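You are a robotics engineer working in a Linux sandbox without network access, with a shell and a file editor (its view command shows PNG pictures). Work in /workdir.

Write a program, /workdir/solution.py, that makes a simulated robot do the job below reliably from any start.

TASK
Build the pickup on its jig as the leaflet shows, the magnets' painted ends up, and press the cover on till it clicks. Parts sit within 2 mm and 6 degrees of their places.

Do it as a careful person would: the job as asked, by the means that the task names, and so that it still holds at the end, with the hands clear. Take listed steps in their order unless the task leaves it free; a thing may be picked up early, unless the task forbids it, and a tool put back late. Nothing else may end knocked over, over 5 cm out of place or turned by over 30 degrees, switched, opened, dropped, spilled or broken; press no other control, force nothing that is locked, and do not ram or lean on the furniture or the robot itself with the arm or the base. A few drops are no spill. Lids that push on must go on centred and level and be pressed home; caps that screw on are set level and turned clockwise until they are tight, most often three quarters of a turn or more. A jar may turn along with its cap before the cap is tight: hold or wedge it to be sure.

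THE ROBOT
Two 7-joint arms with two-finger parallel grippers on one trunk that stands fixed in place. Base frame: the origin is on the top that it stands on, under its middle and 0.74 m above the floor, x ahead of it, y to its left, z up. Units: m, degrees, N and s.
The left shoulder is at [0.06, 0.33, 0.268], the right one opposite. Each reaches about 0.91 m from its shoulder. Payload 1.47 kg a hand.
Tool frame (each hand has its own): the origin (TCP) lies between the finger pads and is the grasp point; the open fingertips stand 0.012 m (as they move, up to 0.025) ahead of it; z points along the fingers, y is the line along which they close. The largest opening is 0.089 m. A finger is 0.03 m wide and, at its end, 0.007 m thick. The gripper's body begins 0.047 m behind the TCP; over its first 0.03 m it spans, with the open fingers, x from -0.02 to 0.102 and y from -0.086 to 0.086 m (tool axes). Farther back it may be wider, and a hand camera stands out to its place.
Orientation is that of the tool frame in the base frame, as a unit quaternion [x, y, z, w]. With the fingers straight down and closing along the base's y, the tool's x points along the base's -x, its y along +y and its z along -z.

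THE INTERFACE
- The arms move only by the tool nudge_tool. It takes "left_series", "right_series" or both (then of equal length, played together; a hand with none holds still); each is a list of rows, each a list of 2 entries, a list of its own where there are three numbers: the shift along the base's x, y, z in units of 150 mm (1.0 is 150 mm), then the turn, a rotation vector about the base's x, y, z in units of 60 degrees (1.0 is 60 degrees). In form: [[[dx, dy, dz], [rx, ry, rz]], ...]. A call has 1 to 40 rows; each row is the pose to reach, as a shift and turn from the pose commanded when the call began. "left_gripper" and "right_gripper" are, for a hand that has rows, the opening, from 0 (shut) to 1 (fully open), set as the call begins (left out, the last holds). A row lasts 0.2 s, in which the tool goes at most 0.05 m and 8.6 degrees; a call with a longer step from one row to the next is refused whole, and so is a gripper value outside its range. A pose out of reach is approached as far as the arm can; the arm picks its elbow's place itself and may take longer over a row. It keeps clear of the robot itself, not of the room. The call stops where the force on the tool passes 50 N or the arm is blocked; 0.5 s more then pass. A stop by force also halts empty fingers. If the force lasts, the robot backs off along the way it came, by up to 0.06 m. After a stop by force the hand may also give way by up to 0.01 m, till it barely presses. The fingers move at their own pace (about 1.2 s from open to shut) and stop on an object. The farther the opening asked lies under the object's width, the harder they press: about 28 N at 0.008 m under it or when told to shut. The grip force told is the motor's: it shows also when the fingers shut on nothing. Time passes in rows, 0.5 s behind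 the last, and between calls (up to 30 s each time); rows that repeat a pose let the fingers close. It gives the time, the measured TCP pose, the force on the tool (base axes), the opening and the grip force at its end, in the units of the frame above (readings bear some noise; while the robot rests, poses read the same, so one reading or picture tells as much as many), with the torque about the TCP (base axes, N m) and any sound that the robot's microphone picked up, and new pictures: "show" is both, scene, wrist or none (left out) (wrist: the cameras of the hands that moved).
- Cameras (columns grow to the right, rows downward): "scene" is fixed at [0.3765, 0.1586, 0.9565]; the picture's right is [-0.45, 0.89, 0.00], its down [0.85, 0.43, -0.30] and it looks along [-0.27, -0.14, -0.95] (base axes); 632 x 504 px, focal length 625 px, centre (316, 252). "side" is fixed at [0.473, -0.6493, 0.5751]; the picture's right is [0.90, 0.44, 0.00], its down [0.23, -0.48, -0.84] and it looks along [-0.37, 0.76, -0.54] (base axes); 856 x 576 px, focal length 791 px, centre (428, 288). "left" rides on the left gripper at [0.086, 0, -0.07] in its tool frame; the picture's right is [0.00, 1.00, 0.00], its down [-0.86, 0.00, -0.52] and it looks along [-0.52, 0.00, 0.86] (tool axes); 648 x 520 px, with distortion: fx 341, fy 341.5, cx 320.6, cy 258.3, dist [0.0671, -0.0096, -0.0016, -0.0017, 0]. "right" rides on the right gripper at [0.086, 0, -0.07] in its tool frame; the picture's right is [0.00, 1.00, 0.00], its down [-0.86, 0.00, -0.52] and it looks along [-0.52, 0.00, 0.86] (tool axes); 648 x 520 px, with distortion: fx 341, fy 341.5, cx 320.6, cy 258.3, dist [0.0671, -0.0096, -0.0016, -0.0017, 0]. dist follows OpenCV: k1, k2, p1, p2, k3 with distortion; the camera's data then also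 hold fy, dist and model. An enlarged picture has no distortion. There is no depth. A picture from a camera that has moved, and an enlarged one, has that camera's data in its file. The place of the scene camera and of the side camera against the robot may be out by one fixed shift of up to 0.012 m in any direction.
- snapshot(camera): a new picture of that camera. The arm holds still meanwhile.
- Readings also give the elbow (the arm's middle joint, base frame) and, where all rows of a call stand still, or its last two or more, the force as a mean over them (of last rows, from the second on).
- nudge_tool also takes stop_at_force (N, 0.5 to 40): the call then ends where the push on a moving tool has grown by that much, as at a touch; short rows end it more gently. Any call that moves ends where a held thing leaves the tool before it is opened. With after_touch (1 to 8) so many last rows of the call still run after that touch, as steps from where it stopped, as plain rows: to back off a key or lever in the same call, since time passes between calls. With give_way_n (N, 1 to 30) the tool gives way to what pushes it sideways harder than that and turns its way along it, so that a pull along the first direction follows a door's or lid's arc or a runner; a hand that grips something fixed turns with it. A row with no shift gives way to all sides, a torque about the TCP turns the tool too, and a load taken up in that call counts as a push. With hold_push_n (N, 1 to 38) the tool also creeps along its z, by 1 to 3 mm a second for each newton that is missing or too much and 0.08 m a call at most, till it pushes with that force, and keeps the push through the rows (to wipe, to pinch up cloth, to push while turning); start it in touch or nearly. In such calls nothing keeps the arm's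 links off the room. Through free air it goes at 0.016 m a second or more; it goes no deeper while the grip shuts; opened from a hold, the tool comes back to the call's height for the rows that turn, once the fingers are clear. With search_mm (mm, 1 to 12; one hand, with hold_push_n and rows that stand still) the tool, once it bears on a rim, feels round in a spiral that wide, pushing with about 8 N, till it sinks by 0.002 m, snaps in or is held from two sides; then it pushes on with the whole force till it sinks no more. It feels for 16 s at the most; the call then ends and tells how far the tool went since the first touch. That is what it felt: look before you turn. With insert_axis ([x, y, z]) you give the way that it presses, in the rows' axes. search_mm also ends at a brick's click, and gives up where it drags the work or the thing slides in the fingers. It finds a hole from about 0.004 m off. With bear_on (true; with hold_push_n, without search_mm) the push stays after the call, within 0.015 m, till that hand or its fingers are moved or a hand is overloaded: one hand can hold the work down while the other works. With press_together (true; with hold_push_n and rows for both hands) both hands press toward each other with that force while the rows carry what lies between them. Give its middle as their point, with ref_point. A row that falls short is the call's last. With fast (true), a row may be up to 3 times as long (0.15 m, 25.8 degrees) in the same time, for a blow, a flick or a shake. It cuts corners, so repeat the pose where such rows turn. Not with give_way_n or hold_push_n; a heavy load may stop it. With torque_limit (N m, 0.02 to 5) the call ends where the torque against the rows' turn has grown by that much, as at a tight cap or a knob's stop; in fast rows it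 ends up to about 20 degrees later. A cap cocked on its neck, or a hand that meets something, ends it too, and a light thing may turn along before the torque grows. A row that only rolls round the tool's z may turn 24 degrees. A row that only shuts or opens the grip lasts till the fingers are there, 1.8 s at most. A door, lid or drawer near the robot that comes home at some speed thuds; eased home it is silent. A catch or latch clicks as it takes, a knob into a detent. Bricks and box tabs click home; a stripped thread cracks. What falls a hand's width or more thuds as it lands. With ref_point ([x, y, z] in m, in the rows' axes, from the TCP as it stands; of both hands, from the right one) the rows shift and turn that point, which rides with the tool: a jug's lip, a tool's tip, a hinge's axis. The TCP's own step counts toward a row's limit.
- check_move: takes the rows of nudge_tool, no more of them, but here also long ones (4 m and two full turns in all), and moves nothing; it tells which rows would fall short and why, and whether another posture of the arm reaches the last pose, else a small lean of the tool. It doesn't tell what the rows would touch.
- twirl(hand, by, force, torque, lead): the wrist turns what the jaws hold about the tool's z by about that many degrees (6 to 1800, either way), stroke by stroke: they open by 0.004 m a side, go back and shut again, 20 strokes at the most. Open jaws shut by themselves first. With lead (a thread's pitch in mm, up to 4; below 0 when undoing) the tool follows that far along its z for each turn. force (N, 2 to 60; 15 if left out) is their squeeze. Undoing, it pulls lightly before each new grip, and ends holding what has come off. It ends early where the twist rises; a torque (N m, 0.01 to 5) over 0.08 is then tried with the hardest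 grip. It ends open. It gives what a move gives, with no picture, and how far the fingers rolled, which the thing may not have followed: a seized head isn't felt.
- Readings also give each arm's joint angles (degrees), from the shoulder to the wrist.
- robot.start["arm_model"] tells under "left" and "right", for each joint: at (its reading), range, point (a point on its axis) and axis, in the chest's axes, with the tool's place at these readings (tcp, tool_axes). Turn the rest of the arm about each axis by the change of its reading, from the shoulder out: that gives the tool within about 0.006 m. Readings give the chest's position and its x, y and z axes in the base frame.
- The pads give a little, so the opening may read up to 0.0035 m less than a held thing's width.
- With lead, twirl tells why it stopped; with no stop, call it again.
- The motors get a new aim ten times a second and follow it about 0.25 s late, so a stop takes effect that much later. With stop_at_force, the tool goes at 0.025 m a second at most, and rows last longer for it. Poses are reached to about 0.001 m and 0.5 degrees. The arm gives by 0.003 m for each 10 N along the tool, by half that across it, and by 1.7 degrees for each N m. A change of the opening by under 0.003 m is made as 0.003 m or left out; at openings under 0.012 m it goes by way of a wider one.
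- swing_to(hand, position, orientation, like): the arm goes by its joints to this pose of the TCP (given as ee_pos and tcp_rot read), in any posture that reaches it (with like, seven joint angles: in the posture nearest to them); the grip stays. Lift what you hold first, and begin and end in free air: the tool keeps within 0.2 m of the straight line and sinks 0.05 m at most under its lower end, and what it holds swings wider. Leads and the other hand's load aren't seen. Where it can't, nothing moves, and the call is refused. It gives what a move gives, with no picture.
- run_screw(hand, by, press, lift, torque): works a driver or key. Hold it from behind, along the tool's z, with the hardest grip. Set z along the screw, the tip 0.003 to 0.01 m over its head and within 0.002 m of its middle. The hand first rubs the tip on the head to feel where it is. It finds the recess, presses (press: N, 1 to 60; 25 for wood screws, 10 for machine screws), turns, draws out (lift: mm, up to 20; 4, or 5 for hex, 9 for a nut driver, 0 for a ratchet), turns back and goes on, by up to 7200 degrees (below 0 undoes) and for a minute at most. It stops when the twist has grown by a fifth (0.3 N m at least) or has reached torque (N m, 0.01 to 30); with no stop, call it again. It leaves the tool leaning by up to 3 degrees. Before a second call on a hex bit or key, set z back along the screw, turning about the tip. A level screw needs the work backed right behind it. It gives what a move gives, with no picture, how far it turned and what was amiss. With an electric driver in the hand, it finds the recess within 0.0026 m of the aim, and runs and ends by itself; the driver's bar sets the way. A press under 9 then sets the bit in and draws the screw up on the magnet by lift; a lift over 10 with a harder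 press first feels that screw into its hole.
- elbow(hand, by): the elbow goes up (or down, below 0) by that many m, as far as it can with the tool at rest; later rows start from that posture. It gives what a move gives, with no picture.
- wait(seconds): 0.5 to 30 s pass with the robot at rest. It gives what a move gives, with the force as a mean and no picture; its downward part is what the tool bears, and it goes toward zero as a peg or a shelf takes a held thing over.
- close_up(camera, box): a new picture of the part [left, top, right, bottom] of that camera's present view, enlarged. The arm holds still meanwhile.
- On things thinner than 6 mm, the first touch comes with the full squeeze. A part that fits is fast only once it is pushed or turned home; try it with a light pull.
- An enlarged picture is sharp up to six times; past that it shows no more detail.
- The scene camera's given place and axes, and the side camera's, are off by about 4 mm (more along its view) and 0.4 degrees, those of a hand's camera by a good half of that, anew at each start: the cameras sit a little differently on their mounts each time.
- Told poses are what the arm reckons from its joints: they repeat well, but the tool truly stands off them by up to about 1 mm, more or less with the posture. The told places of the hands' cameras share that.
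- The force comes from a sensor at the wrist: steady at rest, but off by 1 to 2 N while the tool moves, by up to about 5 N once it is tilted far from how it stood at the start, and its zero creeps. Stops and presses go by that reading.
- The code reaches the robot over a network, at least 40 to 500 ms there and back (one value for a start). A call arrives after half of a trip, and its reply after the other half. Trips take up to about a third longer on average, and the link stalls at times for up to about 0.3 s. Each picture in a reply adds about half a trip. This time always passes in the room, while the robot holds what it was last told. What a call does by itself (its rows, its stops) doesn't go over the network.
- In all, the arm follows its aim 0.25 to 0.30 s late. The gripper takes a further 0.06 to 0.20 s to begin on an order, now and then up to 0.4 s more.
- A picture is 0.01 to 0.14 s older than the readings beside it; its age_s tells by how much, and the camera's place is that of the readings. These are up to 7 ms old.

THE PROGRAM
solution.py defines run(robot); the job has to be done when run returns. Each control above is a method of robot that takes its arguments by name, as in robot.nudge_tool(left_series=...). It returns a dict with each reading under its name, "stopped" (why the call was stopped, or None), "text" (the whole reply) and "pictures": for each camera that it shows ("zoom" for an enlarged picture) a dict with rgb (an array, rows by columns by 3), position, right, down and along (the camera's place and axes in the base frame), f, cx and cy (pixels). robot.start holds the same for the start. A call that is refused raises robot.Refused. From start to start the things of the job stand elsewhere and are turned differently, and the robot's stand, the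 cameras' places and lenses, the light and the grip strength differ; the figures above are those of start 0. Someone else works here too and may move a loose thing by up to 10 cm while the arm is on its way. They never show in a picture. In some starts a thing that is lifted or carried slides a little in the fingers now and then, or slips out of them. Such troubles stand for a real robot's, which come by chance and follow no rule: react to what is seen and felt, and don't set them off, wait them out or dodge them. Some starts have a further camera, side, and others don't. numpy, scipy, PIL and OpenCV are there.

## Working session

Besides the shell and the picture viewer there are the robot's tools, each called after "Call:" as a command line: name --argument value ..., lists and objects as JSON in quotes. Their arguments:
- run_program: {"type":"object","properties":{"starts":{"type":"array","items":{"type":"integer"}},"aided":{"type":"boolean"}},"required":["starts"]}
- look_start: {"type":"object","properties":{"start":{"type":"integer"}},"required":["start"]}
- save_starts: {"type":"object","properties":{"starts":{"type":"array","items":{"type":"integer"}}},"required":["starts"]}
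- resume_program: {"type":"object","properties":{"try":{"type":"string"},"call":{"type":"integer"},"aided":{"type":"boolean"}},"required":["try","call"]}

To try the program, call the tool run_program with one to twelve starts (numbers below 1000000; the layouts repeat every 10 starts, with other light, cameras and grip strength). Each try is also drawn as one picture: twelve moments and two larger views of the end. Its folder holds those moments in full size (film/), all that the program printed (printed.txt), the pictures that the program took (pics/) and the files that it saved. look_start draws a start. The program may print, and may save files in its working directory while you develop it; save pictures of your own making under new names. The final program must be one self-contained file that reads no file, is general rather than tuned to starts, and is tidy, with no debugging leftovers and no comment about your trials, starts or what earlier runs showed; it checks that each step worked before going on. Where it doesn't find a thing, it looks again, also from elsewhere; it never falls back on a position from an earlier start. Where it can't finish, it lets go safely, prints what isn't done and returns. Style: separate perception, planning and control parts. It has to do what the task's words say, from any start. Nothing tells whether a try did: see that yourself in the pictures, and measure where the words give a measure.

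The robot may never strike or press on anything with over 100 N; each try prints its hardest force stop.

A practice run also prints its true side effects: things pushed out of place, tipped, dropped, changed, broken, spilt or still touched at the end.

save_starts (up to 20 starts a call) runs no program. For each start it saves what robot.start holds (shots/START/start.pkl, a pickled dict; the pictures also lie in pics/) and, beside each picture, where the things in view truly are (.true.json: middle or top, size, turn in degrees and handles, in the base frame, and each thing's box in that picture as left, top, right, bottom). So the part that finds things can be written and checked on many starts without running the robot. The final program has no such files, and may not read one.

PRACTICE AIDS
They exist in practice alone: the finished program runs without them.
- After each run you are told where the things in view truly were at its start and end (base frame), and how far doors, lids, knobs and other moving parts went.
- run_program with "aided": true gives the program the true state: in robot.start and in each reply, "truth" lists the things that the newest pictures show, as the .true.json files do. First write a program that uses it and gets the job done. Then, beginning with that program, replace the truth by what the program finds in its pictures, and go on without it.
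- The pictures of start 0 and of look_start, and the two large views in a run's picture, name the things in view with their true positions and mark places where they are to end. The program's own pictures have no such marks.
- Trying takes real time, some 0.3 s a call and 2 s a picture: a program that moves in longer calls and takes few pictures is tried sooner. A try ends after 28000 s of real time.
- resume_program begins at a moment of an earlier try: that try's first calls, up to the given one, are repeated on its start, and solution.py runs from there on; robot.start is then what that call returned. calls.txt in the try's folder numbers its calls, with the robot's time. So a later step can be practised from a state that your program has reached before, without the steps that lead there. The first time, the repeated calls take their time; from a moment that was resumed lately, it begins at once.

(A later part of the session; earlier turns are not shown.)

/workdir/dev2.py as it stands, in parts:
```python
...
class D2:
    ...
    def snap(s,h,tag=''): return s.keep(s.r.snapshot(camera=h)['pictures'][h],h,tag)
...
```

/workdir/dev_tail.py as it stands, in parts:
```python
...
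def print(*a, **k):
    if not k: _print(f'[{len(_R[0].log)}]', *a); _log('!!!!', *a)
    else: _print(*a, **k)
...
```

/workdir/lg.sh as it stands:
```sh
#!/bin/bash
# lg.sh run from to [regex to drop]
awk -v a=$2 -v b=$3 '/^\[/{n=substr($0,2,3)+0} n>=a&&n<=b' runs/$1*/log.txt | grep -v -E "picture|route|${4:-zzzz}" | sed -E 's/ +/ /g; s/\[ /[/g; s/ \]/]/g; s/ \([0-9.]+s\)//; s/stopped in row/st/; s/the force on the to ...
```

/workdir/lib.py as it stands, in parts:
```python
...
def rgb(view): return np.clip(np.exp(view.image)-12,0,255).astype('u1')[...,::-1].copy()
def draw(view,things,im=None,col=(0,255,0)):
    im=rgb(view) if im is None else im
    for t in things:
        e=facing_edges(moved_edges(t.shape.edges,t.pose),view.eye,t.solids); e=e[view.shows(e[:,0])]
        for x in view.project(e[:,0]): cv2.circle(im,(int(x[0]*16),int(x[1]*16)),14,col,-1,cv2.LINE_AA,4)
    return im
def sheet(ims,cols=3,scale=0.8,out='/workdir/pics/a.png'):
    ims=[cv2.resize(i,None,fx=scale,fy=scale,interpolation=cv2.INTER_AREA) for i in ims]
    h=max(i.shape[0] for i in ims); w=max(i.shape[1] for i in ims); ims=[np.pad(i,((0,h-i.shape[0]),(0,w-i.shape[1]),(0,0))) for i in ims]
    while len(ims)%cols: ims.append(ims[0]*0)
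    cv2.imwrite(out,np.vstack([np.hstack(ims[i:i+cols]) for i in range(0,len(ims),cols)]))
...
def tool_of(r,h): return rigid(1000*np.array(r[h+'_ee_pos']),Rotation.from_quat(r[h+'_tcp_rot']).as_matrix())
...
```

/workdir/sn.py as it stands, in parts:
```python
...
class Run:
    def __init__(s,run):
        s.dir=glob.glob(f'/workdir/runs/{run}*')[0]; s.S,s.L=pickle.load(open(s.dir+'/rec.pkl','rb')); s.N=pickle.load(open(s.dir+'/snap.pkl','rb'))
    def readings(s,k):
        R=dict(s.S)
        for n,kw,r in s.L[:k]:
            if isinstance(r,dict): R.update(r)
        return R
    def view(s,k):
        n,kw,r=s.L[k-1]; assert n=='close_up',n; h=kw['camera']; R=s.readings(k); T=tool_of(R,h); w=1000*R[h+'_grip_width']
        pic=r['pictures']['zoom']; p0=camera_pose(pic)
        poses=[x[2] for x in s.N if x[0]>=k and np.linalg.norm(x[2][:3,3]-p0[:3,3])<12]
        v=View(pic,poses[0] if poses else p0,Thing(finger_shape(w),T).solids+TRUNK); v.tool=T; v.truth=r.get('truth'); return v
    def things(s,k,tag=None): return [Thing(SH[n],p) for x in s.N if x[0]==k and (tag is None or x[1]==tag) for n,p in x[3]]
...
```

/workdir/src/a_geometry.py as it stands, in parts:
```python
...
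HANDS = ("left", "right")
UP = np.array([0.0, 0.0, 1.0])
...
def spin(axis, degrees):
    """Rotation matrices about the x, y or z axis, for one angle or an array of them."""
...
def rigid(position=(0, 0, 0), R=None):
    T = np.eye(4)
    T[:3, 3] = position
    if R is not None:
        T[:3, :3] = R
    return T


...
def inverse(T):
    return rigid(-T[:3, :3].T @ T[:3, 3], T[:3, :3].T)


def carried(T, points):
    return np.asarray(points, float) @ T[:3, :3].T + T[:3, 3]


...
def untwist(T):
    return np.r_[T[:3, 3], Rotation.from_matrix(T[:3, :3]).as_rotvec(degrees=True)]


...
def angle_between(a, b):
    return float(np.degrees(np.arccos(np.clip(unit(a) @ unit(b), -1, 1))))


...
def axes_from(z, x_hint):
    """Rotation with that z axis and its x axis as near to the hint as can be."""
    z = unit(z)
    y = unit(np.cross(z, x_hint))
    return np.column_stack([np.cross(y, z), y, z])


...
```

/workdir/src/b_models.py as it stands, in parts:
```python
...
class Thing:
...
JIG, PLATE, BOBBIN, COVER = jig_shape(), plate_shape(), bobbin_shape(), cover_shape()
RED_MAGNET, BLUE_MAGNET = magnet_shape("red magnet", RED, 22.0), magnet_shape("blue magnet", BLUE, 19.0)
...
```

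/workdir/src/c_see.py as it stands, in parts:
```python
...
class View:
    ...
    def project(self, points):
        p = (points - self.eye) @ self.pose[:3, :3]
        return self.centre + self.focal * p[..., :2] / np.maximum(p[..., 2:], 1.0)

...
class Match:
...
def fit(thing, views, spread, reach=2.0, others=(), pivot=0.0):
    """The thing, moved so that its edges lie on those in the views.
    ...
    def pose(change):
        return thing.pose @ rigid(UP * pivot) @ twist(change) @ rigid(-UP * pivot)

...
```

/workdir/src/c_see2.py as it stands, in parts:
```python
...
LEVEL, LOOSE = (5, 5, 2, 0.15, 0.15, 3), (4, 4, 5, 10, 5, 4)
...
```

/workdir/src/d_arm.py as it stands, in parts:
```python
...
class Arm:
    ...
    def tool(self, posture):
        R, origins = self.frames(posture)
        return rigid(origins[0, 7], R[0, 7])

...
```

View /workdir/pics/a.png

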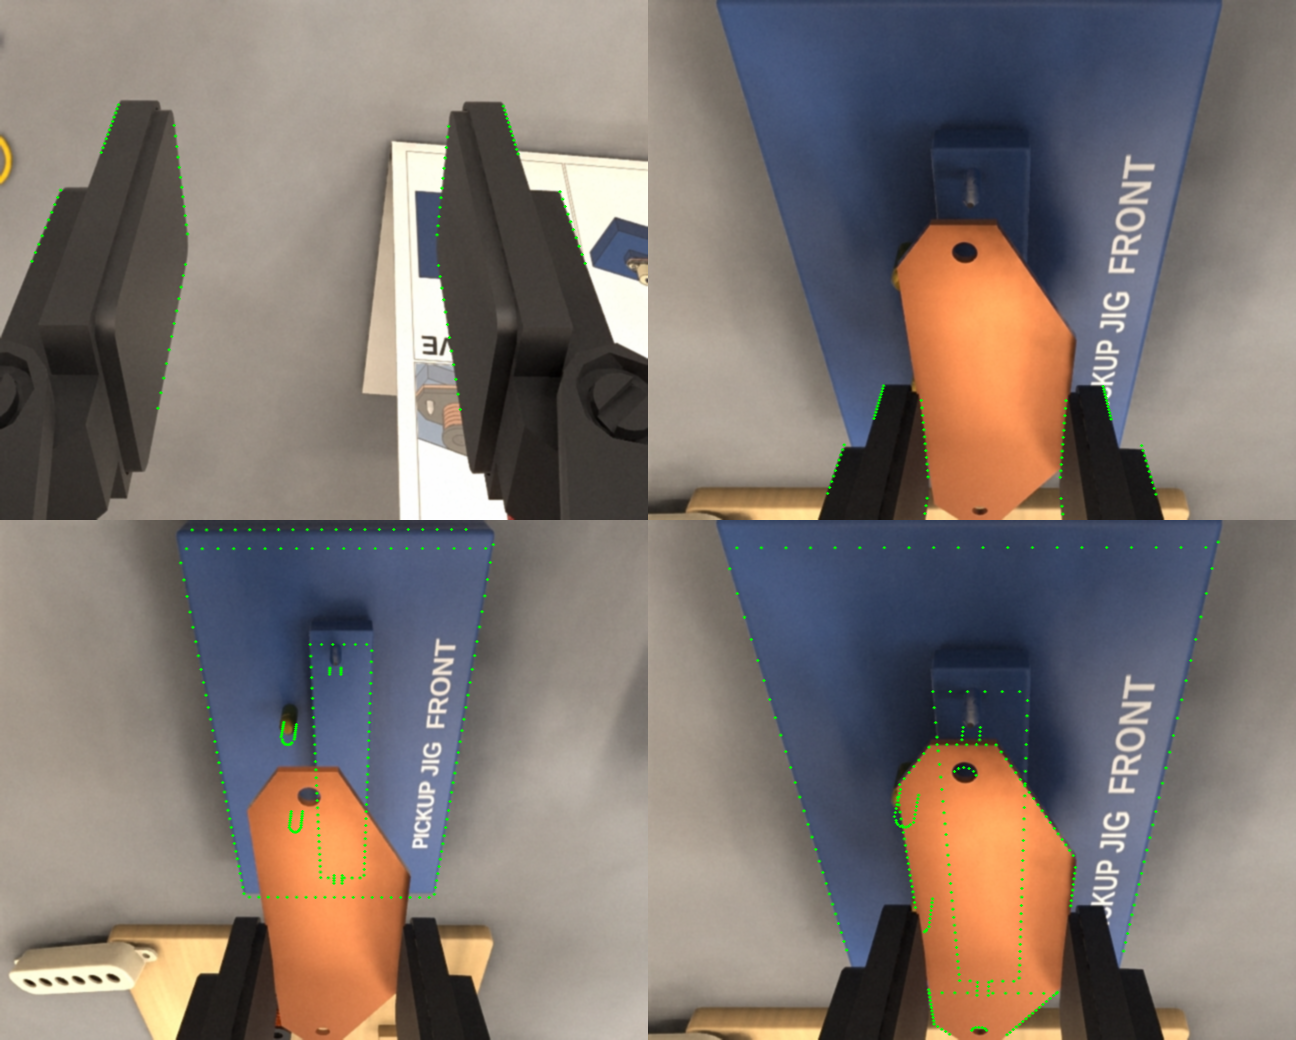

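```bash
cd /workdir && ./lg.sh 022_start2 30 42 "^ <|review" ; cat > t35.py <<'E'
exec(open('sn.py').read().split("if __name__")[0])
R=Run('022_start2')
for k in (35,37):
    v=R.view(k); jig=R.things(k,'jig')[0]; held=R.things(37,'held')[0]; g=inverse(R.view(37).tool)@held.pose
    others=Thing(PLATE,v.tool@g).solids
    tr=[x for x in v.truth if x['name']=='pickup jig'][0]; print(k,tr['centre'],tr['yaw'],jig.pose[:3,3])
    for dx in range(-8,9,2):
        f=fit(Thing(JIG,jig.pose@rigid((dx,0,0))),[v],LEVEL,3.0,others); print('  ',dx,untwist(inverse(jig.pose)@f.pose),round(f.support,2),round(f.sight,2))
E
python3 t35.py
```

```text
[30 66] nudge r [125.6 201.7 42.3] w 30.0 F [0.2 -0.1 0.2] [117 28 -34 123 36 26 147] 
[31 67] nudge r [125.2 201.1 64.] w 30.0 F [0.3 -0.3 -0.6] [120 25 -36 123 33 28 150] 
[32 69] nudge r [125.1 201.8 120.8] w 30.0 F [0. -0.4 -0.3] [124 18 -43 122 23 34 157] 
[33 71] swing r [167.3 33.6 120.8] w 30.0 F [-0.1 -0.4 -0.7] [98 -16 -27 155 -7 28 167] dq 5 
[34 72] nudge r [167.4 34. 120.7] w 30.0 F [-0.2 -0.3 -0.7] [98 -16 -27 155 -7 28 167] 
[35 72] sight_assembly True <jig [167.8 34.5 1.1] y-90 t0.2 s0.68/0.70 err[0.8 4.4 0.1] tt0>
[36 73] nudge r [164.3 38.5 70.] w 30.0 F [0. -0.3 -0.5] [102 -5 -30 156 4 16 159] 
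[37 73] sight_assembly True <jig [167.7 34.6 1.4] y-90 t0.3 s0.58/0.44 err[0.8 4.5 0.4] tt0>
[37 73] find_held <base p [168.3 34.6 45.2] y-90 t0.6 s0.88/0.69 err[0.3 1.6 1.] tt0> moved [0. -0. -0.1 -0.6 -0.1 -0.]
[38 75] nudge r [164.2 38.6 70.2] w 30.0 F [0.3 0. -0.6] [102 -5 -29 157 4 16 160] 
[39 76] nudge r [163.1 38.5 67.8] w 30.0 F [0. -0.3 -0.2] [102 -4 -29 156 4 16 159] 
[40 77] nudge r [163.3 38.3 63.] w 30.0 F [0.4 -0.2 0.4] [103 -3 -29 156 6 15 158] stop_at_force=4 st 5 (right hand): touch
[40 77] insert search=False lift 9.4
[41 78] nudge r [163.4 38. 68.8] w 30.0 F [-0.2 -0.1 -0.3] [102 -4 -29 157 4 16 160] 
[42 79] nudge r [163.4 38.2 70.8] w 30.0 F [0.5 -0.3 -0.2] [102 -5 -29 156 3 16 160] 
35 [0.167, 0.03, 0.019] -90.0 [167.79  34.46   1.09]
   -8 [-8.04 -0.02  0.07 -0.05  0.09 -0.01] 0.53 0.66
   -6 [-6.18 -0.02  0.05 -0.06  0.09 -0.02] 0.51 0.69
   -4 [-2.9  -0.02  0.04 -0.08  0.09 -0.01] 0.56 0.69
   -2 [-0.03 -0.02  0.03 -0.07  0.13 -0.  ] 0.66 0.7
   0 [-0.02 -0.02  0.03 -0.07  0.13 -0.  ] 0.66 0.7
   2 [ 3.17 -0.02  0.03 -0.06  0.24 -0.05] 0.87 0.63
   4 [ 3.17 -0.02  0.03 -0.06  0.24 -0.05] 0.87 0.63
   6 [ 3.17 -0.02  0.03 -0.06  0.24 -0.05] 0.87 0.63
   8 [ 5.85 -0.02 -0.01 -0.04  0.15 -0.02] 0.77 0.56
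37 [0.167, 0.03, 0.019] -90.0 [167.73  34.55   1.44]
   -8 [-8.54 -0.    0.03  0.08  0.07 -0.02] 0.51 0.45
   -6 [-6.36 -0.    0.01  0.08  0.04 -0.02] 0.48 0.46
   -4 [-2.22 -0.01 -0.    0.28  0.07 -0.02] 0.56 0.5
   -2 [-2.22 -0.01 -0.    0.29  0.09 -0.02] 0.56 0.5
   0 [-0.09 -0.01  0.03 -0.09  0.04  0.  ] 0.6 0.44
   2 [ 4.34 -0.    0.01  0.24  0.08 -0.03] 0.8 0.39
   4 [ 4.34 -0.    0.01  0.24  0.08 -0.03] 0.81 0.39
   6 [ 4.34 -0.    0.01  0.24  0.08 -0.03] 0.82 0.39
   8 [ 6.71 -0.01 -0.03  0.42  0.06 -0.03] 0.76 0.39
```

```bash
cd /workdir && grep -n '!!!!' runs/022_start3/log.txt | head -4; n=$(grep '!!!!' runs/022_start3/log.txt | head -1 | cut -c2-4); ./lg.sh 022_start3 $((n-16)) $((n+3)) "^ <|review"; echo; grep -n '!!!!' runs/022_start6/log.txt | head -6;  n=$(grep 'no hand' runs/022_start6/log.txt | head -1 | cut -c2-4); ./lg.sh 022_start6 $((n-14)) $((n+2)) "^ <|review"
```

```text
469:[256   432] !!!! cover: no hand can press on it
473:[257   432] !!!! cover: no hand can press on it
477:[258   432] !!!! cover: no hand can press on it
481:[259   432] !!!! cover: no hand can press on it
[240 408] measure <cover [282.4 97.8 5.1] y84 t29.5 s0.97/1.00 err[-0.2 0.4 0.2] tt30>
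[240 408] follow_up <opt left c56 [299.3 95.6 35.3] lean29 yaw-96 g8 [37 6 -3 129 14 73 -68]>
[241 409] nudge l [308.5 94.4 52.] w 30.1 F [0.3 0.5 0.] [36 14 -1 132 16 62 -71] 
[242 412] nudge l [299.1 95.6 35.5] w 30.1 F [0.5 0.4 0.3] [37 15 0 133 16 59 -71] stop_at_force=4 
[243 414] nudge l [299.2 95.7 35.6] w 19.5 F [0.4 0.5 0.1] [37 15 0 133 16 59 -71] 
[244 416] nudge l [310. 94.3 54.7] w 19.5 F [0.4 0.3 -0.5] [36 14 -1 131 15 63 -70] 
[245 417] nudge l [309.8 94.6 119.6] w 19.5 F [0.4 0.2 -0.1] [36 6 -1 129 14 73 -68] 
[246 419] swing l [167.5 -72.1 120.9] w 19.5 F [0. -0.1 -0.1] [55 -1 20 137 1 44 -16] dq 7 
[247 421] nudge l [167.9 -71.6 121.] w 19.5 F [0.4 0.2 -0.6] [55 -1 20 137 1 44 -16] 
[248 421] sight_assembly True <jig [167.2 -70.6 2.] y-90 t0.1 s0.87/0.30 err[0.2 -0.5 1.] tt0>
[249 422] nudge l [166.9 -70.6 96.8] w 19.5 F [0. 0.2 -0.1] [54 2 20 139 -1 39 -15] 
[250 422] sight_assembly True <jig [167.2 -70.8 2.] y-90 t0.1 s0.87/0.24 err[0.2 -0.8 1.] tt0>
[250 422] find_held <cover [166.8 -71.5 62.4] y-90 t1.0 s0.97/0.78 err[-0.2 -0.4 0.4] tt1> moved [0.6 -0. -0.5 0.1 0.6 -0.]
[251 424] nudge l [167.4 -70.6 93.3] w 19.5 F [-0.2 0.2 -0.1] [55 3 20 139 -2 39 -14] 
[252 426] nudge l [167.4 -70.3 91.1] w 19.5 F [0.1 0.1 0.] [55 3 20 138 -2 40 -14] 
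[253 429] nudge l [167.1 -70. 68.2] w 19.5 F [-0.3 0.5 2.2] [55 6 20 140 -4 35 -12] stop_at_force=8 
[253 429] insert search=False lift 0.5
[254 431] nudge l [167.1 -70. 67.] w 29.5 F [0. -0.1 0.] [55 6 20 140 -4 35 -12] 
[255 432] nudge l [167.1 -70.2 91.9] w 30.1 F [0.1 0.3 -0.3] [54 3 21 139 -2 39 -14] 
[256 432] sight_assembly True <jig [167.5 -70.5 2.7] y-90 t0.0 s0.87/0.39 err[0.5 -0.5 1.7] tt0>
[256 432] lift_of -0.013809164326026746
[256 432] !!!! cover: no hand can press on it
[257 432] sight_assembly True <jig [167.5 -70.6 2.9] y-90 t0.0 s0.87/0.39 err[0.5 -0.6 1.9] tt0>
[257 432] lift_of 0.0026250369289897435
[257 432] !!!! cover: no hand can press on it
[258 432] sight_assembly True <jig [167.5 -70.6 2.8] y-90 t0.1 s0.87/0.39 err[0.5 -0.6 1.8] tt0>
[258 432] lift_of -0.005367510291513611
[258 432] !!!! cover: no hand can press on it
[259 432] sight_assembly True <jig [167.5 -70.5 2.8] y-90 t0.1 s0.85/0.39 err[0.5 -0.5 1.8] tt0>
[259 432] lift_of 0.021210028725874963
[259 432] !!!! cover: no hand can press on it

244:[125   217] !!!! red magnet in hole 4: the jig is not where it was
291:[143   260] !!!! red magnet in hole 4: no hand can press on it
295:[144   260] !!!! red magnet in hole 4: no hand can press on it
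299:[145   260] !!!! red magnet in hole 4: no hand can press on it
303:[146   260] !!!! red magnet in hole 4: no hand can press on it
307:[147   260] !!!! red magnet in hole 4: no hand can press on it
[129 227] swing l [60. 196. 840.5] w 12.9 F [-0.6 -0.7 0.3] [88 -30 -1 40 3 110 -1] dq 3 
[130 229] swing r [85.6 -207.5 648.1] w 25.8 F [0. -0.5 0.5] [64 -56 4 90 1 110 20] dq 1 
[131 232] swing r [119.8 -259.1 392.5] w 25.8 F [0.3 -0.4 0.2] [41 -80 9 138 -2 111 42] dq 1 
[133 234] swing r [85.3 -209.2 650.5] w 25.8 F [0.3 -0.6 0.3] [63 -55 4 89 1 111 19] dq 3 
[134 236] swing r [60.2 -196.3 841.7] w 25.8 F [0. -0.5 0.4] [88 -30 -1 40 3 110 -1] dq 3 
[135 238] swing l [91.2 24.5 654.9] w 12.9 F [-0.5 0.1 0.1] [90 -29 0 79 -7 100 46] dq 3 
[136 240] swing l [118.7 -1.1 393.] w 12.9 F [-0.3 0.2 0.] [83 -27 6 117 -13 90 88] dq 4 
[138 243] swing l [118.6 259.1 392.3] w 12.9 F [-0.2 0.3 -0.4] [80 -75 5 137 -13 116 75] dq 3 
 <jig [166.7 28.7 2.9] y-90 t0.1 s0.70/1.00 err[-0.2 -1.2 1.9] tt0>
 <board [176.4 187.4 -0.] y80 t0.0 s0.99/0.97 err[-0.6 -1.6 -4.5] tt0>
 <cover [279.5 137.3 7.2] y164 t9.4 s0.85/1.00 err[0.6 -2. 0.1] tt9>
 <jig [166.6 28.9 -0.] y-90 t0.1 s0.79/0.77 err[-0.4 -1.1 -1.] tt0>
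 <rack [176.7 -182.5 -0.] y90 t0.0 s1.00/0.80>
 <board [176.3 188.9 -0.] y80 t0.0 s0.92/0.64 err[-0.7 -0.1 -4.5] tt0>
 <cover [278.9 138.2 6.7] y164 t9.1 s0.96/0.98 err[0. -0.7 -0.4] tt9>
 <red ma [166.6 23.5 44.] y-90 t0.0 s0.94/1.00 err[-0.4 -1.5 15.] tt0>
 <blue m [176.8 -218.3 10.] y90 t0.0 s0.97/0.72 err[-0.2 -2.3 -0.5] tt0>
 <blue m [135.5 -216.5 -0.] y90 t0.0 s0.98/1.00 err[-0.5 -2.5 -0.5] tt0>
 <blue m [219. -196.3 -0.] y90 t0.0 s1.00/1.00 err[0. -2.3 -0.5] tt0>
 <rack [175.6 -179.6 -0.] y90 t0.0 s1.00/0.98>
 <blue m [175.7 -215.6 10.] y90 t0.0 s0.86/0.72 err[-1.3 0.4 -0.5] tt0>
 <blue m [217.8 -193.4 0.] y90 t0.0 s0.99/1.00 err[-1.2 0.6 -0.5] tt0>
 <blue m [134.4 -213.6 0.] y90 t0.0 s0.93/1.00 err[-1.6 0.4 -0.5] tt0>
 <blue m [235. -278.5 0.] y90 t0.0 s0.96/1.00 err[-1. 0.5 -0.5] tt0>
[140 255] swing l [133.7 86.9 343.6] w 12.9 F [-0.3 0.7 -0.2] [58 -6 17 108 -3 123 -36] dq 1 
[141 258] swing l [182.8 9.3 125.3] w 12.9 F [0. 0.5 -0.1] [33 63 34 79 6 130 -146] dq 2 
[142 260] nudge l [182.7 9.2 125.5] w 39.9 F [0.1 0.6 -0.2] [33 63 34 79 6 130 -146] 
[143 260] sight_assembly True <jig [167.5 29.9 1.] y-90 t0.2 s0.87/0.77 err[0.5 -0. -0.] tt0>
[143 260] lift_of 1.5565270028362725
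[143 260] !!!! red magnet in hole 4: no hand can press on it
[144 260] sight_assembly True <jig [167.4 29.9 0.9] y-90 t0.2 s0.88/0.78 err[0.5 -0.1 -0.1] tt0>
[144 260] lift_of 1.6103002308707595
[144 260] !!!! red magnet in hole 4: no hand can press on it
[145 260] sight_assembly True <jig [167.4 29.9 0.9] y-90 t0.2 s0.88/0.78 err[0.5 -0.1 -0.1] tt0>
[145 260] lift_of 1.553063836774836
[145 260] !!!! red magnet in hole 4: no hand can press on it
```

```bash
cd /workdir && for r in 1 5 6 14; do echo "== $r"; grep -B1 'jig is not' runs/022_start$r/log.txt | grep -v '^--' | cut -c1-150; done; echo; grep -h -c leant runs/022_start*/log.txt; grep -h -E "heard" runs/022_start*/log.txt | cut -c1-10,130-260
```

```text
== 1
[ 47    80] sight_assembly False <jig [ 167.5 -169.5   -1.8] y-90 t0.1 s0.00/0.27 err[ 0.6  0.5 -2.8] tt0> (0.0s)
[ 47    80] !!!! base plate: the jig is not where it was
== 5
[228   370] sight_assembly False <jig [ 167.5 -120.9    0.8] y-90 t0.2 s0.00/0.57 err[ 0.4 -1.  -0.2] tt0> (0.0s)
[228   370] !!!! blue magnet in hole 5: the jig is not where it was
== 6
[125   217] sight_assembly False <jig [166.2  30.2   1.3] y-90 t0.4 s0.00/0.83 err[-0.6  0.2  0.3] tt0> (0.0s)
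[125   217] !!!! red magnet in hole 4: the jig is not where it was
== 14
[265   424] sight_assembly False <jig [167.8  30.7   1. ] y-89 t0.1 s0.00/0.24 err[0.8 0.7 0. ] tt0> (0.0s)
[265   424] !!!! cover: the jig is not where it was
[283   461] sight_assembly False <jig [166.5  29.1   0. ] y-90 t0.1 s0.00/0.76 err[-0.5 -0.9 -1. ] tt0> (0.1s)
[283   461] !!!! cover: the jig is not where it was
[300   495] sight_assembly False <jig [165.2  29.4  -0. ] y-90 t0.1 s0.00/0.74 err[-1.8 -0.6 -1. ] tt0> (0.2s)
[300   495] !!!! cover: the jig is not where it was
[318   534] sight_assembly False <jig [165.7  29.3  -0. ] y-90 t0.1 s0.00/0.74 err[-1.3 -0.7 -1. ] tt0> (0.2s)
[318   534] !!!! cover: the jig is not where it was
[335   570] sight_assembly False <jig [165.4  28.9  -0. ] y-90 t0.1 s0.00/0.76 err[-1.5 -1.1 -1. ] tt0> (0.2s)
[335   570] !!!! cover: the jig is not where it was

0
0
0
0
0
0
0
0
[314   474p | stopped in row 17 (left hand): the force on the tool changed by as much as was asked; the commanded pose now lies on the row's 
[356   613 stopped in row 15 (right hand): the force on the tool changed by as much as was asked; the commanded pose now lies on the row's li
[230   375
[317   498 stopped in row 17 (left hand): the force on the tool changed by as much as was asked; the commanded pose now lies on the row's lin
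```

```bash
cd /workdir && python3 - <<'E'
exec(open('sn.py').read().split("if __name__")[0])
ims=[]
for run,k in (('022_start1/',47),('022_start5',228),('022_start6',125),('022_start14',265),('022_start14',283),('022_start14',300)):
    R=Run(run); v=R.view(k); th=R.things(k,'jig'); th=[t for t in th if t.shape is BOBBIN] or th[:1]
    im=draw(v,th); cv2.putText(im,f'{run} {k}',(5,25),0,0.8,(0,255,255),2); ims.append(im)
sheet(ims,3,0.85)
E
```

```text
Traceback (most recent call last):
  File "<stdin>", line 4, in <module>
  File "<string>", line 5, in __init__
NotADirectoryError: [Errno 20] Not a directory: '/workdir/runs/022_start1/log.txt/rec.pkl'
```

```bash
cd /workdir && sed -i "s#s.dir=glob.glob(f'/workdir/runs/{run}\*')\[0\]#s.dir=f'/workdir/runs/{run}'#" sn.py && sed -i 's#runs/$1\*/log.txt#runs/$1/log.txt#' lg.sh && python3 - <<'E'
exec(open('sn.py').read().split("if __name__")[0])
ims=[]
for run,k in (('022_start1',47),('022_start5',228),('022_start6',125),('022_start14',265),('022_start14',283),('022_start14',300)):
    R=Run(run); v=R.view(k); th=R.things(k,'jig'); th=[t for t in th if t.shape is BOBBIN] or th[:1]
    im=draw(v,th); cv2.putText(im,f'{run} {k}',(5,25),0,0.8,(0,255,255),2); ims.append(im)
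sheet(ims,3,0.85)
E
```

```text
(no output)
```

View /workdir/pics/a.png

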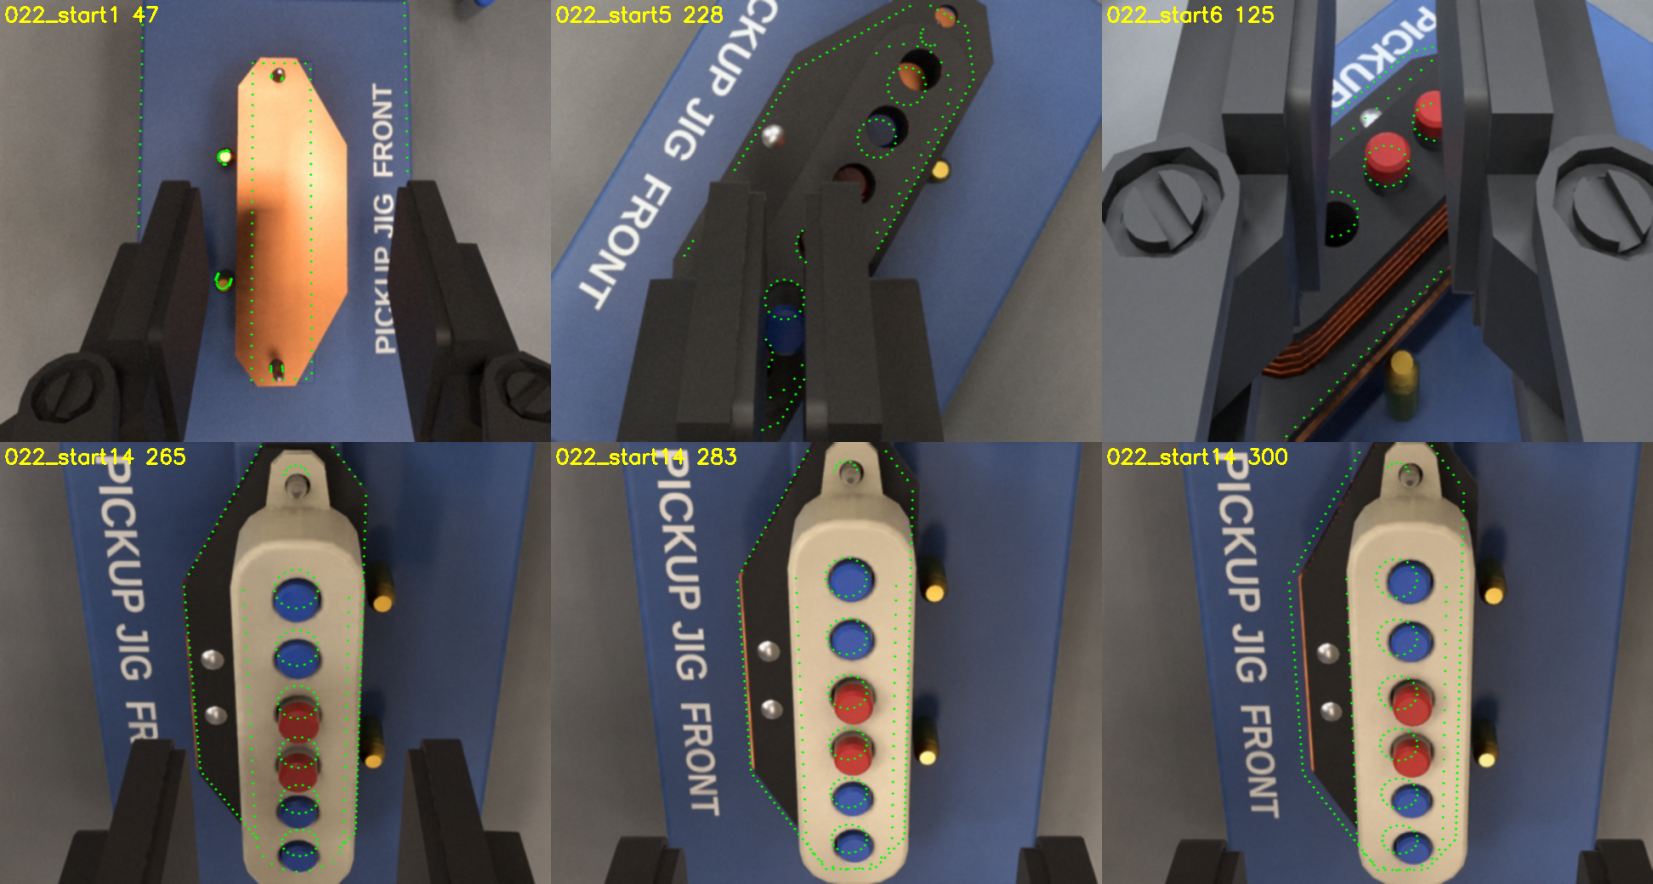

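```bash
cd /workdir && grep -E '!!!!|=====' runs/022_start5/log.txt | cut -c1-120 | head -30; ./lg.sh 022_start5 196 228 "^ <|review|plan_pick|follow" | cut -c1-170
```

```text
[ 45    95] build =========== done base plate (22.0s)
[ 61   115] !!!! bobbin: no clear way for the right arm
[ 65   115] !!!! bobbin: no clear way for the right arm
[ 88   152] !!!! bobbin: no clear way for the right arm
[105   174] build =========== done bobbin (2.5s)
[132   217] build =========== done red magnet in hole 3 (3.8s)
[169   278] build =========== done red magnet in hole 4 (2.6s)
[202   332] build =========== done blue magnet in hole 2 (6.2s)
[228   370] !!!! blue magnet in hole 5: the jig is not where it was
[249   413] !!!! blue magnet in hole 5: no clear way for the left arm
[253   413] !!!! blue magnet in hole 5: no clear way for the left arm
[257   413] !!!! blue magnet in hole 5: no clear way for the left arm
[261   413] !!!! blue magnet in hole 5: no clear way for the left arm
[265   413] !!!! blue magnet in hole 5: no clear way for the left arm
[269   413] !!!! blue magnet in hole 5: no clear way for the left arm
[273   413] !!!! blue magnet in hole 5: no clear way for the left arm
[277   413] !!!! blue magnet in hole 5: no clear way for the left arm
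[281   413] !!!! blue magnet in hole 5: no clear way for the left arm
[281   413] !!!! Stopped: gave up on the blue magnet in hole 5. Not done: blue magnet in hole 5, blue magnet in hole 1, 
[285   413] !!!! While clearing away: no clear way for the left arm
[288   437] !!!! real 730 cpu 53 sim 436.9
[196 322] swing l [166.7 -100.6 120.5] w 12.7 F [-0.7 1. 0.4] [71 4 6 132 -1 44 -104] dq 5 
[197 324] nudge l [167.4 -101.1 95.5] w 0.0 F [-0.3 0.9 0.6] [70 7 6 133 -1 41 -103] 
[198 325] nudge l [167.3 -100.8 92.8] w 0.0 F [-0.4 0.6 1.2] [70 7 6 133 -1 40 -103] 
[199 326] nudge l [167.4 -101. 91.] w 0.0 F [-0.1 0.7 1.] [70 7 6 133 -1 40 -103] 
[200 330] nudge l [167.3 -101.5 72.2] w 0.0 F [-0.6 0.7 1.2] [70 10 6 133 -2 37 -103] stop_at_force=6 st 13 (left hand): touch
[201 331] nudge l [167.1 -101.3 77.4] w 0.0 F [-0.5 1.3 0.9] [70 9 6 133 -2 38 -103] 
[202 332] nudge l [167.1 -100.7 97.] w 0.0 F [-0.4 1.1 0.4] [70 7 6 133 -1 41 -103] 
[202 332] press -0.06235961462625994
[202 332] build =========== done blue magnet in hole 2
[203 336] nudge l [167.5 -100.4 121.] w 0.0 F [-0.8 0.6 0.5] [69 4 7 132 0 45 -104] 
[203 336] explore 3
[204 338] swing l [290.8 -174. 154.] w 0.0 F [0. 1.2 0.4] [70 12 -7 119 20 36 -100] dq 2 
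[205 339] swing l [184.1 -317.6 119.6] w 0.0 F [0.2 0.6 0.4] [66 33 11 98 25 34 -66] dq 2 
[206 341] nudge l [183.9 -317.3 119.5] w 12.7 F [-0.2 0.5 0.1] [66 32 11 98 25 33 -67] 
 <rack [183.3 -330.2 -0.] y89 t0.0 s0.98/0.73 err[-0.7 -0.2 -0.5] tt0>
 <blue m [183.6 -318.2 10.] y89 t0.0 s1.00/0.72 err[-0.4 -0.2 -0.5] tt0>
 <blue m [151.8 -346.4 0.] y89 t0.0 s0.74/1.00 err[-1.2 0.6 -0.5] tt0>
 <blue m [137.9 -381. 0.] y89 t0.0 s0.75/1.00 err[-1.1 0. -0.5] tt0>
[208 344] nudge l [184.5 -316.4 70.6] w 12.7 F [0.2 1.2 0.1] [64 38 13 99 26 28 -69] 
[209 344] measure <blue m [183.9 -318.4 10.] y89 t0.0 s0.91/0.72 err[-0.1 -0.4 -0.5] tt0>
[210 346] nudge l [185. -317.6 67.8] w 12.7 F [-0.1 0.9 0.4] [64 38 13 99 26 28 -70] 
[211 349] nudge l [184.4 -316.3 49.3] w 12.7 F [0.1 0.9 0.3] [64 40 14 99 26 26 -71] stop_at_force=4 
[212 350] nudge l [184.4 -316.2 49.2] w 6.5 F [-0.2 0.8 0.4] [64 40 14 99 26 26 -71] 
[213 352] nudge l [184.8 -316.7 70.9] w 6.5 F [-0.7 1. 0.] [64 38 13 99 26 28 -69] 
[214 353] nudge l [184.3 -316.5 119.] w 6.5 F [-0.2 0.9 0.3] [64 33 13 99 24 33 -66] 
[214 353] explore 6
[215 356] swing l [367.2 -142.7 398.7] w 6.5 F [-0.6 1. 0.7] [35 16 23 72 3 87 -135] dq 1 
[216 358] swing l [167.8 -138.4 119.4] w 6.5 F [-1.5 0.7 -0.4] [37 40 48 93 -18 86 -150] dq 0 
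[217 359] nudge l [168.3 -137.9 119.9] w 6.5 F [-1. 0.2 0.] [37 40 48 93 -18 86 -150] 
[218 359] sight_assembly True <jig [167.4 -120.7 0.3] y-90 t0.1 s0.79/0.59 err[0.3 -0.7 -0.7] tt0>
[219 361] nudge l [168.2 -138.8 97.9] w 6.5 F [-1.2 0.5 0.1] [37 42 47 94 -19 83 -150] 
[220 361] sight_assembly True <jig [167.1 -121.1 0.6] y-90 t0.2 s0.79/0.61 err[0.1 -1.2 -0.4] tt0>
[220 361] find_held <blue m [168.4 -138.6 61.8] y-60 t9.7 s0.83/0.68 err[-0.3 -0.1 3.2] tt1> moved [-0.4 0.2 -3.7 95. 1.4 -152.8]
[221 363] nudge l [169.7 -142.3 93.4] w 6.5 F [-1.1 0.5 -0.1] [44 51 44 79 -18 97 -150] 
[222 363] sight_assembly True <jig [167.5 -120.9 0.8] y-90 t0.2 s0.76/0.57 err[0.4 -1. -0.2] tt0>
[222 363] find_held <blue m [167.4 -136.6 58.4] y-60 t0.4 s0.77/0.69 err[0.3 -0.6 3.9] tt10> moved [0.2 -0. -0.5 0.2 -0.5 0.1]
[223 365] nudge l [169.7 -142.5 85.2] w 6.5 F [-0.9 0.2 -0.1] [44 52 44 79 -19 97 -150] 
[224 366] nudge l [170.1 -143.1 82.7] w 6.5 F [-0.9 0.7 0.1] [44 53 44 78 -19 96 -150] 
[225 368] nudge l [169.8 -142.7 76.5] w 6.5 F [-1.4 0.6 1.1] [44 53 43 79 -19 96 -150] stop_at_force=4 st 7 (left hand): touch
[225 368] insert search=False lift 12.6
[226 369] nudge l [169.9 -142.7 82.4] w 6.5 F [-1.5 0.3 -0.4] [44 52 44 79 -19 96 -150] 
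[227 370] nudge l [170.3 -143. 91.7] w 6.5 F [-1.1 0.6 0.5] [44 52 44 78 -19 98 -150] 
[228 370] sight_assembly False <jig [167.5 -120.9 0.8] y-90 t0.2 s0.00/0.57 err[0.4 -1. -0.2] tt0>
[228 370] !!!! blue magnet in hole 5: the jig is not where it was
```

```bash
cd /workdir && cat > t36.py <<'E'
# true slip of held parts: truth at the last picture before the grasp vs. truth at pictures while held
exec(open('sn.py').read().split("if __name__")[0])
import os
for d in sorted(glob.glob('runs/0*')):
    if not os.path.exists(d+'/snap.pkl') or int(d[5:8])<int(sys.argv[1]): continue
    try: R=Run(d[5:])
    except Exception as e: continue
    rd=dict(R.S); last=None; held=None; out=[]
    for k,(n,kw,r) in enumerate(R.L,1):
        if not isinstance(r,dict): continue
        rd.update(r)
        if 'left the tool' in (r.get('stopped') or ''): out.append(f'{k} LEFT')
        if n=='close_up' and r.get('truth'):
            last=r['truth']
            if held:
                h,name,p0,t0=held; T=tool_of(rd,h)
                c=[x for x in last if x['name']==name and 'centre' in x]
                if c:
                    x=min(c,key=lambda x:np.linalg.norm(carried(inverse(T),np.array(x['centre'])*1e3)-p0)); e=carried(inverse(T),np.array(x['centre'])*1e3)-p0
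                    out.append(f"{k}:{name[:4]}{e.round().astype(int).tolist()}t{x.get('tilt')}" if np.linalg.norm(e)>1.8 else '.')
        for h in HANDS:
            g=kw.get(h+'_gripper')
            if g is not None:
                held=None
                if g==0 and rd[h+'_grip_width']>0.004 and last:
                    T=tool_of(rd,h); x=min((x for x in last if 'centre' in x and not any(s in x['name'] for s in ('jig','rack','board'))),key=lambda x:np.linalg.norm(np.array(x['centre'])*1e3-carried(T,(0,0,25))))
                    held=(h,x['name'],carried(inverse(T),np.array(x['centre'])*1e3),x.get('tilt')); out.append('|')
    print(d[5:],''.join(o if len(o)==1 else ' '+o+' ' for o in out))
E
python3 t36.py 17
```

```text
017_start4 
018_start4 |...|..|.|.|.|.|..
019_start1 |....|.
019_start3 |..| 67:woun[0, -2, 0]t0 |.|..|.|.....
019_start4 |..|.|.|...|.|. 199:blue[2, 0, 1]t1 |...|..
019_start9 | 39:copp[-5, 1, 3]t5  41:copp[-4, 1, 3]t6  43:copp[-4, 0, 3]t4 | 70:woun[0, 0, 5]t1  72:woun[0, 1, 4]t0 |.|...|..|.| 216:blue[1, 0, 3]t0  218:blue[1, -1, 3]t1 
021_start0 
021_start4 |..| 60:woun[0, 0, 3]t0  62:woun[1, 0, 4]t0 |..|...
021_start6 |..|..|...|...
021_start7 |..|..|..|...|..|...|..||...|..
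022_start0 |..
022_start1 |...|..|...|..|..|..|...|..|..
022_start14 |..|..|...|..| 146:blue[0, 3, 1]t0  148:blue[0, 2, 1]t0  154:blue[0, 2, 1]t1  156:blue[0, 2, 0]t1 |...|...|...|..
022_start2 |...
022_start3 |....|..|..|...|..|...|....|...|..
022_start5 |..||..|...|..|..|.......
022_start6 | 36:copp[0, 2, 1]t0  38:copp[0, 2, 0]t0 |..|...|..
022_start8 |..|..|..|..|....|...|..|...|...
```

```bash
cd /workdir && cat > t37.py <<'E'
exec(open('sn.py').read().split("if __name__")[0])
R=Run('022_start5'); v=R.view(220); tool=v.tool
m=R.things(209,'measure')[0]; T=tool_of(R.readings(212),'left'); grip=inverse(T)@m.pose; grip[1,3]=0
print(untwist(grip), angle_between(tool[:3,2],-UP))
shape=BLUE_MAGNET
grip = rigid(grip[:3, 3], axes_from(grip[:3, 2], np.cross((0, 1, 0), grip[:3, 2])))
pivot=15; ims=[]
def crop(im,c):
    x,y=c.astype(int); x=np.clip(x,100,548); y=np.clip(y,100,420); return cv2.resize(np.clip(im[y-100:y+100,x-100:x+100]*2.0,0,255).astype('u1'),None,fx=2.4,fy=2.4,interpolation=cv2.INTER_CUBIC)
for x,z,turn in [(0, 0, 0), (0, -3, 0), (0, -6, 0), (0, 0, -10), (0, 0, 10)]:
    p=tool @ grip @ rigid((x, 0, z + pivot), spin("y", turn)) @ rigid(-UP * pivot)
    f=fit(Thing(shape,p),[v],(0.01, 0.3, 3, 0.5, 2, 0.01),1.6,pivot=pivot); print((x,z,turn),untwist(inverse(tool@grip)@f.pose),round(f.support,2),round(f.sight,2))
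    ims.append(crop(draw(v,[f]),v.project(f.middle)))
ims.append(crop(rgb(v),v.project(f.middle)))
sheet(ims,3,1)
E
python3 t37.py
```

```text
[-16.03   0.    35.83  39.81 148.27   9.72] 27.059858742621085
(0, 0, 0) [ 0.08  0.01  0.12 -1.27 -0.29  0.  ] 0.83 0.74
(0, -3, 0) [ 0.07  0.01  0.11 -1.28 -0.28  0.  ] 0.83 0.74
(0, -6, 0) [-0.14 -0.1  -5.84 -0.98  0.55 -0.  ] 0.59 0.84
(0, 0, -10) [ 1.92  0.18  2.66 -0.79 -9.03 -0.07] 0.84 0.69
(0, 0, 10) [-4.17  0.03 -0.37 -1.07 15.49  0.09] 0.78 0.74
```

```bash
cd /workdir && awk '/^\[/{n=substr($0,2,3)+0} (n>=55&&n<=68)||(n>=84&&n<=90)||(n>=243&&n<=250)' runs/022_start5/log.txt | grep -v -E "^ +<|review|picture" | sed -E 's/ +/ /g' | cut -c1-250
```

```text
[ 55 111] nudge r [183.8 50.3 64.7] w 15.9 F [ 0. 0.2 -0.5] [ -13 69 92 137 -74 76 -145] 
[ 56 112] nudge r [183.5 49.9 120.8] w 15.9 F [ 0.1 0. -0.3] [ -15 67 100 135 -67 81 -147] 
[ 56 112] explore 3 (0.0s)
[ 56 112] route 2 (0.0s)
[ 57 115] swing r [367.6 107.5 196. ] w 15.9 F [ 0. 0.2 -0.2] [-28 1 80 134 -95 10 -97] dq 3 
[ 58 115] REFUSED swing_to it found no way there; nothing moved
[ 58 115] route 1 (0.0s)
[ 59 115] REFUSED swing_to it found no way there; nothing moved
[ 59 115] route 1 (0.0s)
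[ 60 115] REFUSED swing_to it found no way there; nothing moved
[ 60 115] route 1 (0.0s)
[ 61 115] REFUSED swing_to it found no way there; nothing moved
[ 61 115] !!!! bobbin: no clear way for the right arm
[ 61 115] route 1 (0.0s)
[ 62 115] REFUSED swing_to it found no way there; nothing moved
[ 62 115] route 1 (0.0s)
[ 63 115] REFUSED swing_to it found no way there; nothing moved
[ 63 115] route 1 (0.0s)
[ 64 115] REFUSED swing_to it found no way there; nothing moved
[ 64 115] route 1 (0.0s)
[ 65 115] REFUSED swing_to it found no way there; nothing moved
[ 65 115] !!!! bobbin: no clear way for the right arm
[ 65 115] route 1 (0.0s)
[ 66 120] swing r [183.4 50.6 120.6] w 15.9 F [-0.1 0.1 -0.5] [ -19 48 97 136 -54 65 -155] dq 0 
[ 67 122] nudge r [183.9 51. 120.6] w 15.9 F [ 0.2 0.3 -0.4] [ -19 48 97 136 -54 65 -155] 
[ 68 124] nudge r [183.8 50.5 65.3] w 15.9 F [ 0.3 0. -0.3] [ -13 48 86 138 -61 58 -152] 
[ 84 152] swing r [303.7 123.1 300.7] w 15.9 F [-0.2 -0.1 -0.6] [ 24 -21 35 143 -40 6 16] dq 1 
[ 85 152] REFUSED swing_to it found no way there; nothing moved
[ 85 152] route 2 (0.0s)
[ 86 152] REFUSED swing_to it found no way there; nothing moved
[ 86 152] route 2 (0.0s)
[ 87 152] REFUSED swing_to it found no way there; nothing moved
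[ 87 152] explore 7 (0.1s)
[ 87 152] route 2 (0.1s)
[ 88 152] REFUSED swing_to it found no way there; nothing moved
[ 88 152] !!!! bobbin: no clear way for the right arm
[ 88 152] route 2 (0.0s)
[ 89 152] REFUSED swing_to it found no way there; nothing moved
[ 89 152] route 2 (0.0s)
[ 90 152] REFUSED swing_to it found no way there; nothing moved
[ 90 152] route 2 (0.0s)
[243 409] swing l [240.9 28.8 312.2] w 6.5 F [-0.9 1.4 1.1] [ 75 -38 -6 141 -20 64 79] dq 3 
[244 411] swing l [335.3 -63.8 125.9] w 6.5 F [-0.8 1.6 0.9] [ 74 1 -19 143 -30 15 86] dq 3 
[245 413] swing l [ 327.8 -248.4 189.3] w 6.5 F [-0.4 2.1 1. ] [ 76 20 -21 117 -68 -10 89] dq 6 
[246 413] REFUSED swing_to it found no way there; nothing moved
[246 413] route 1 (0.0s)
[247 413] REFUSED swing_to it found no way there; nothing moved
[247 413] route 1 (0.0s)
[248 413] REFUSED swing_to it found no way there; nothing moved
[248 413] route 1 (0.0s)
[249 413] REFUSED swing_to it found no way there; nothing moved
[249 413] !!!! blue magnet in hole 5: no clear way for the left arm
[249 413] route 1 (0.0s)
[250 413] REFUSED swing_to it found no way there; nothing moved
[250 413] route 1 (0.0s)
```

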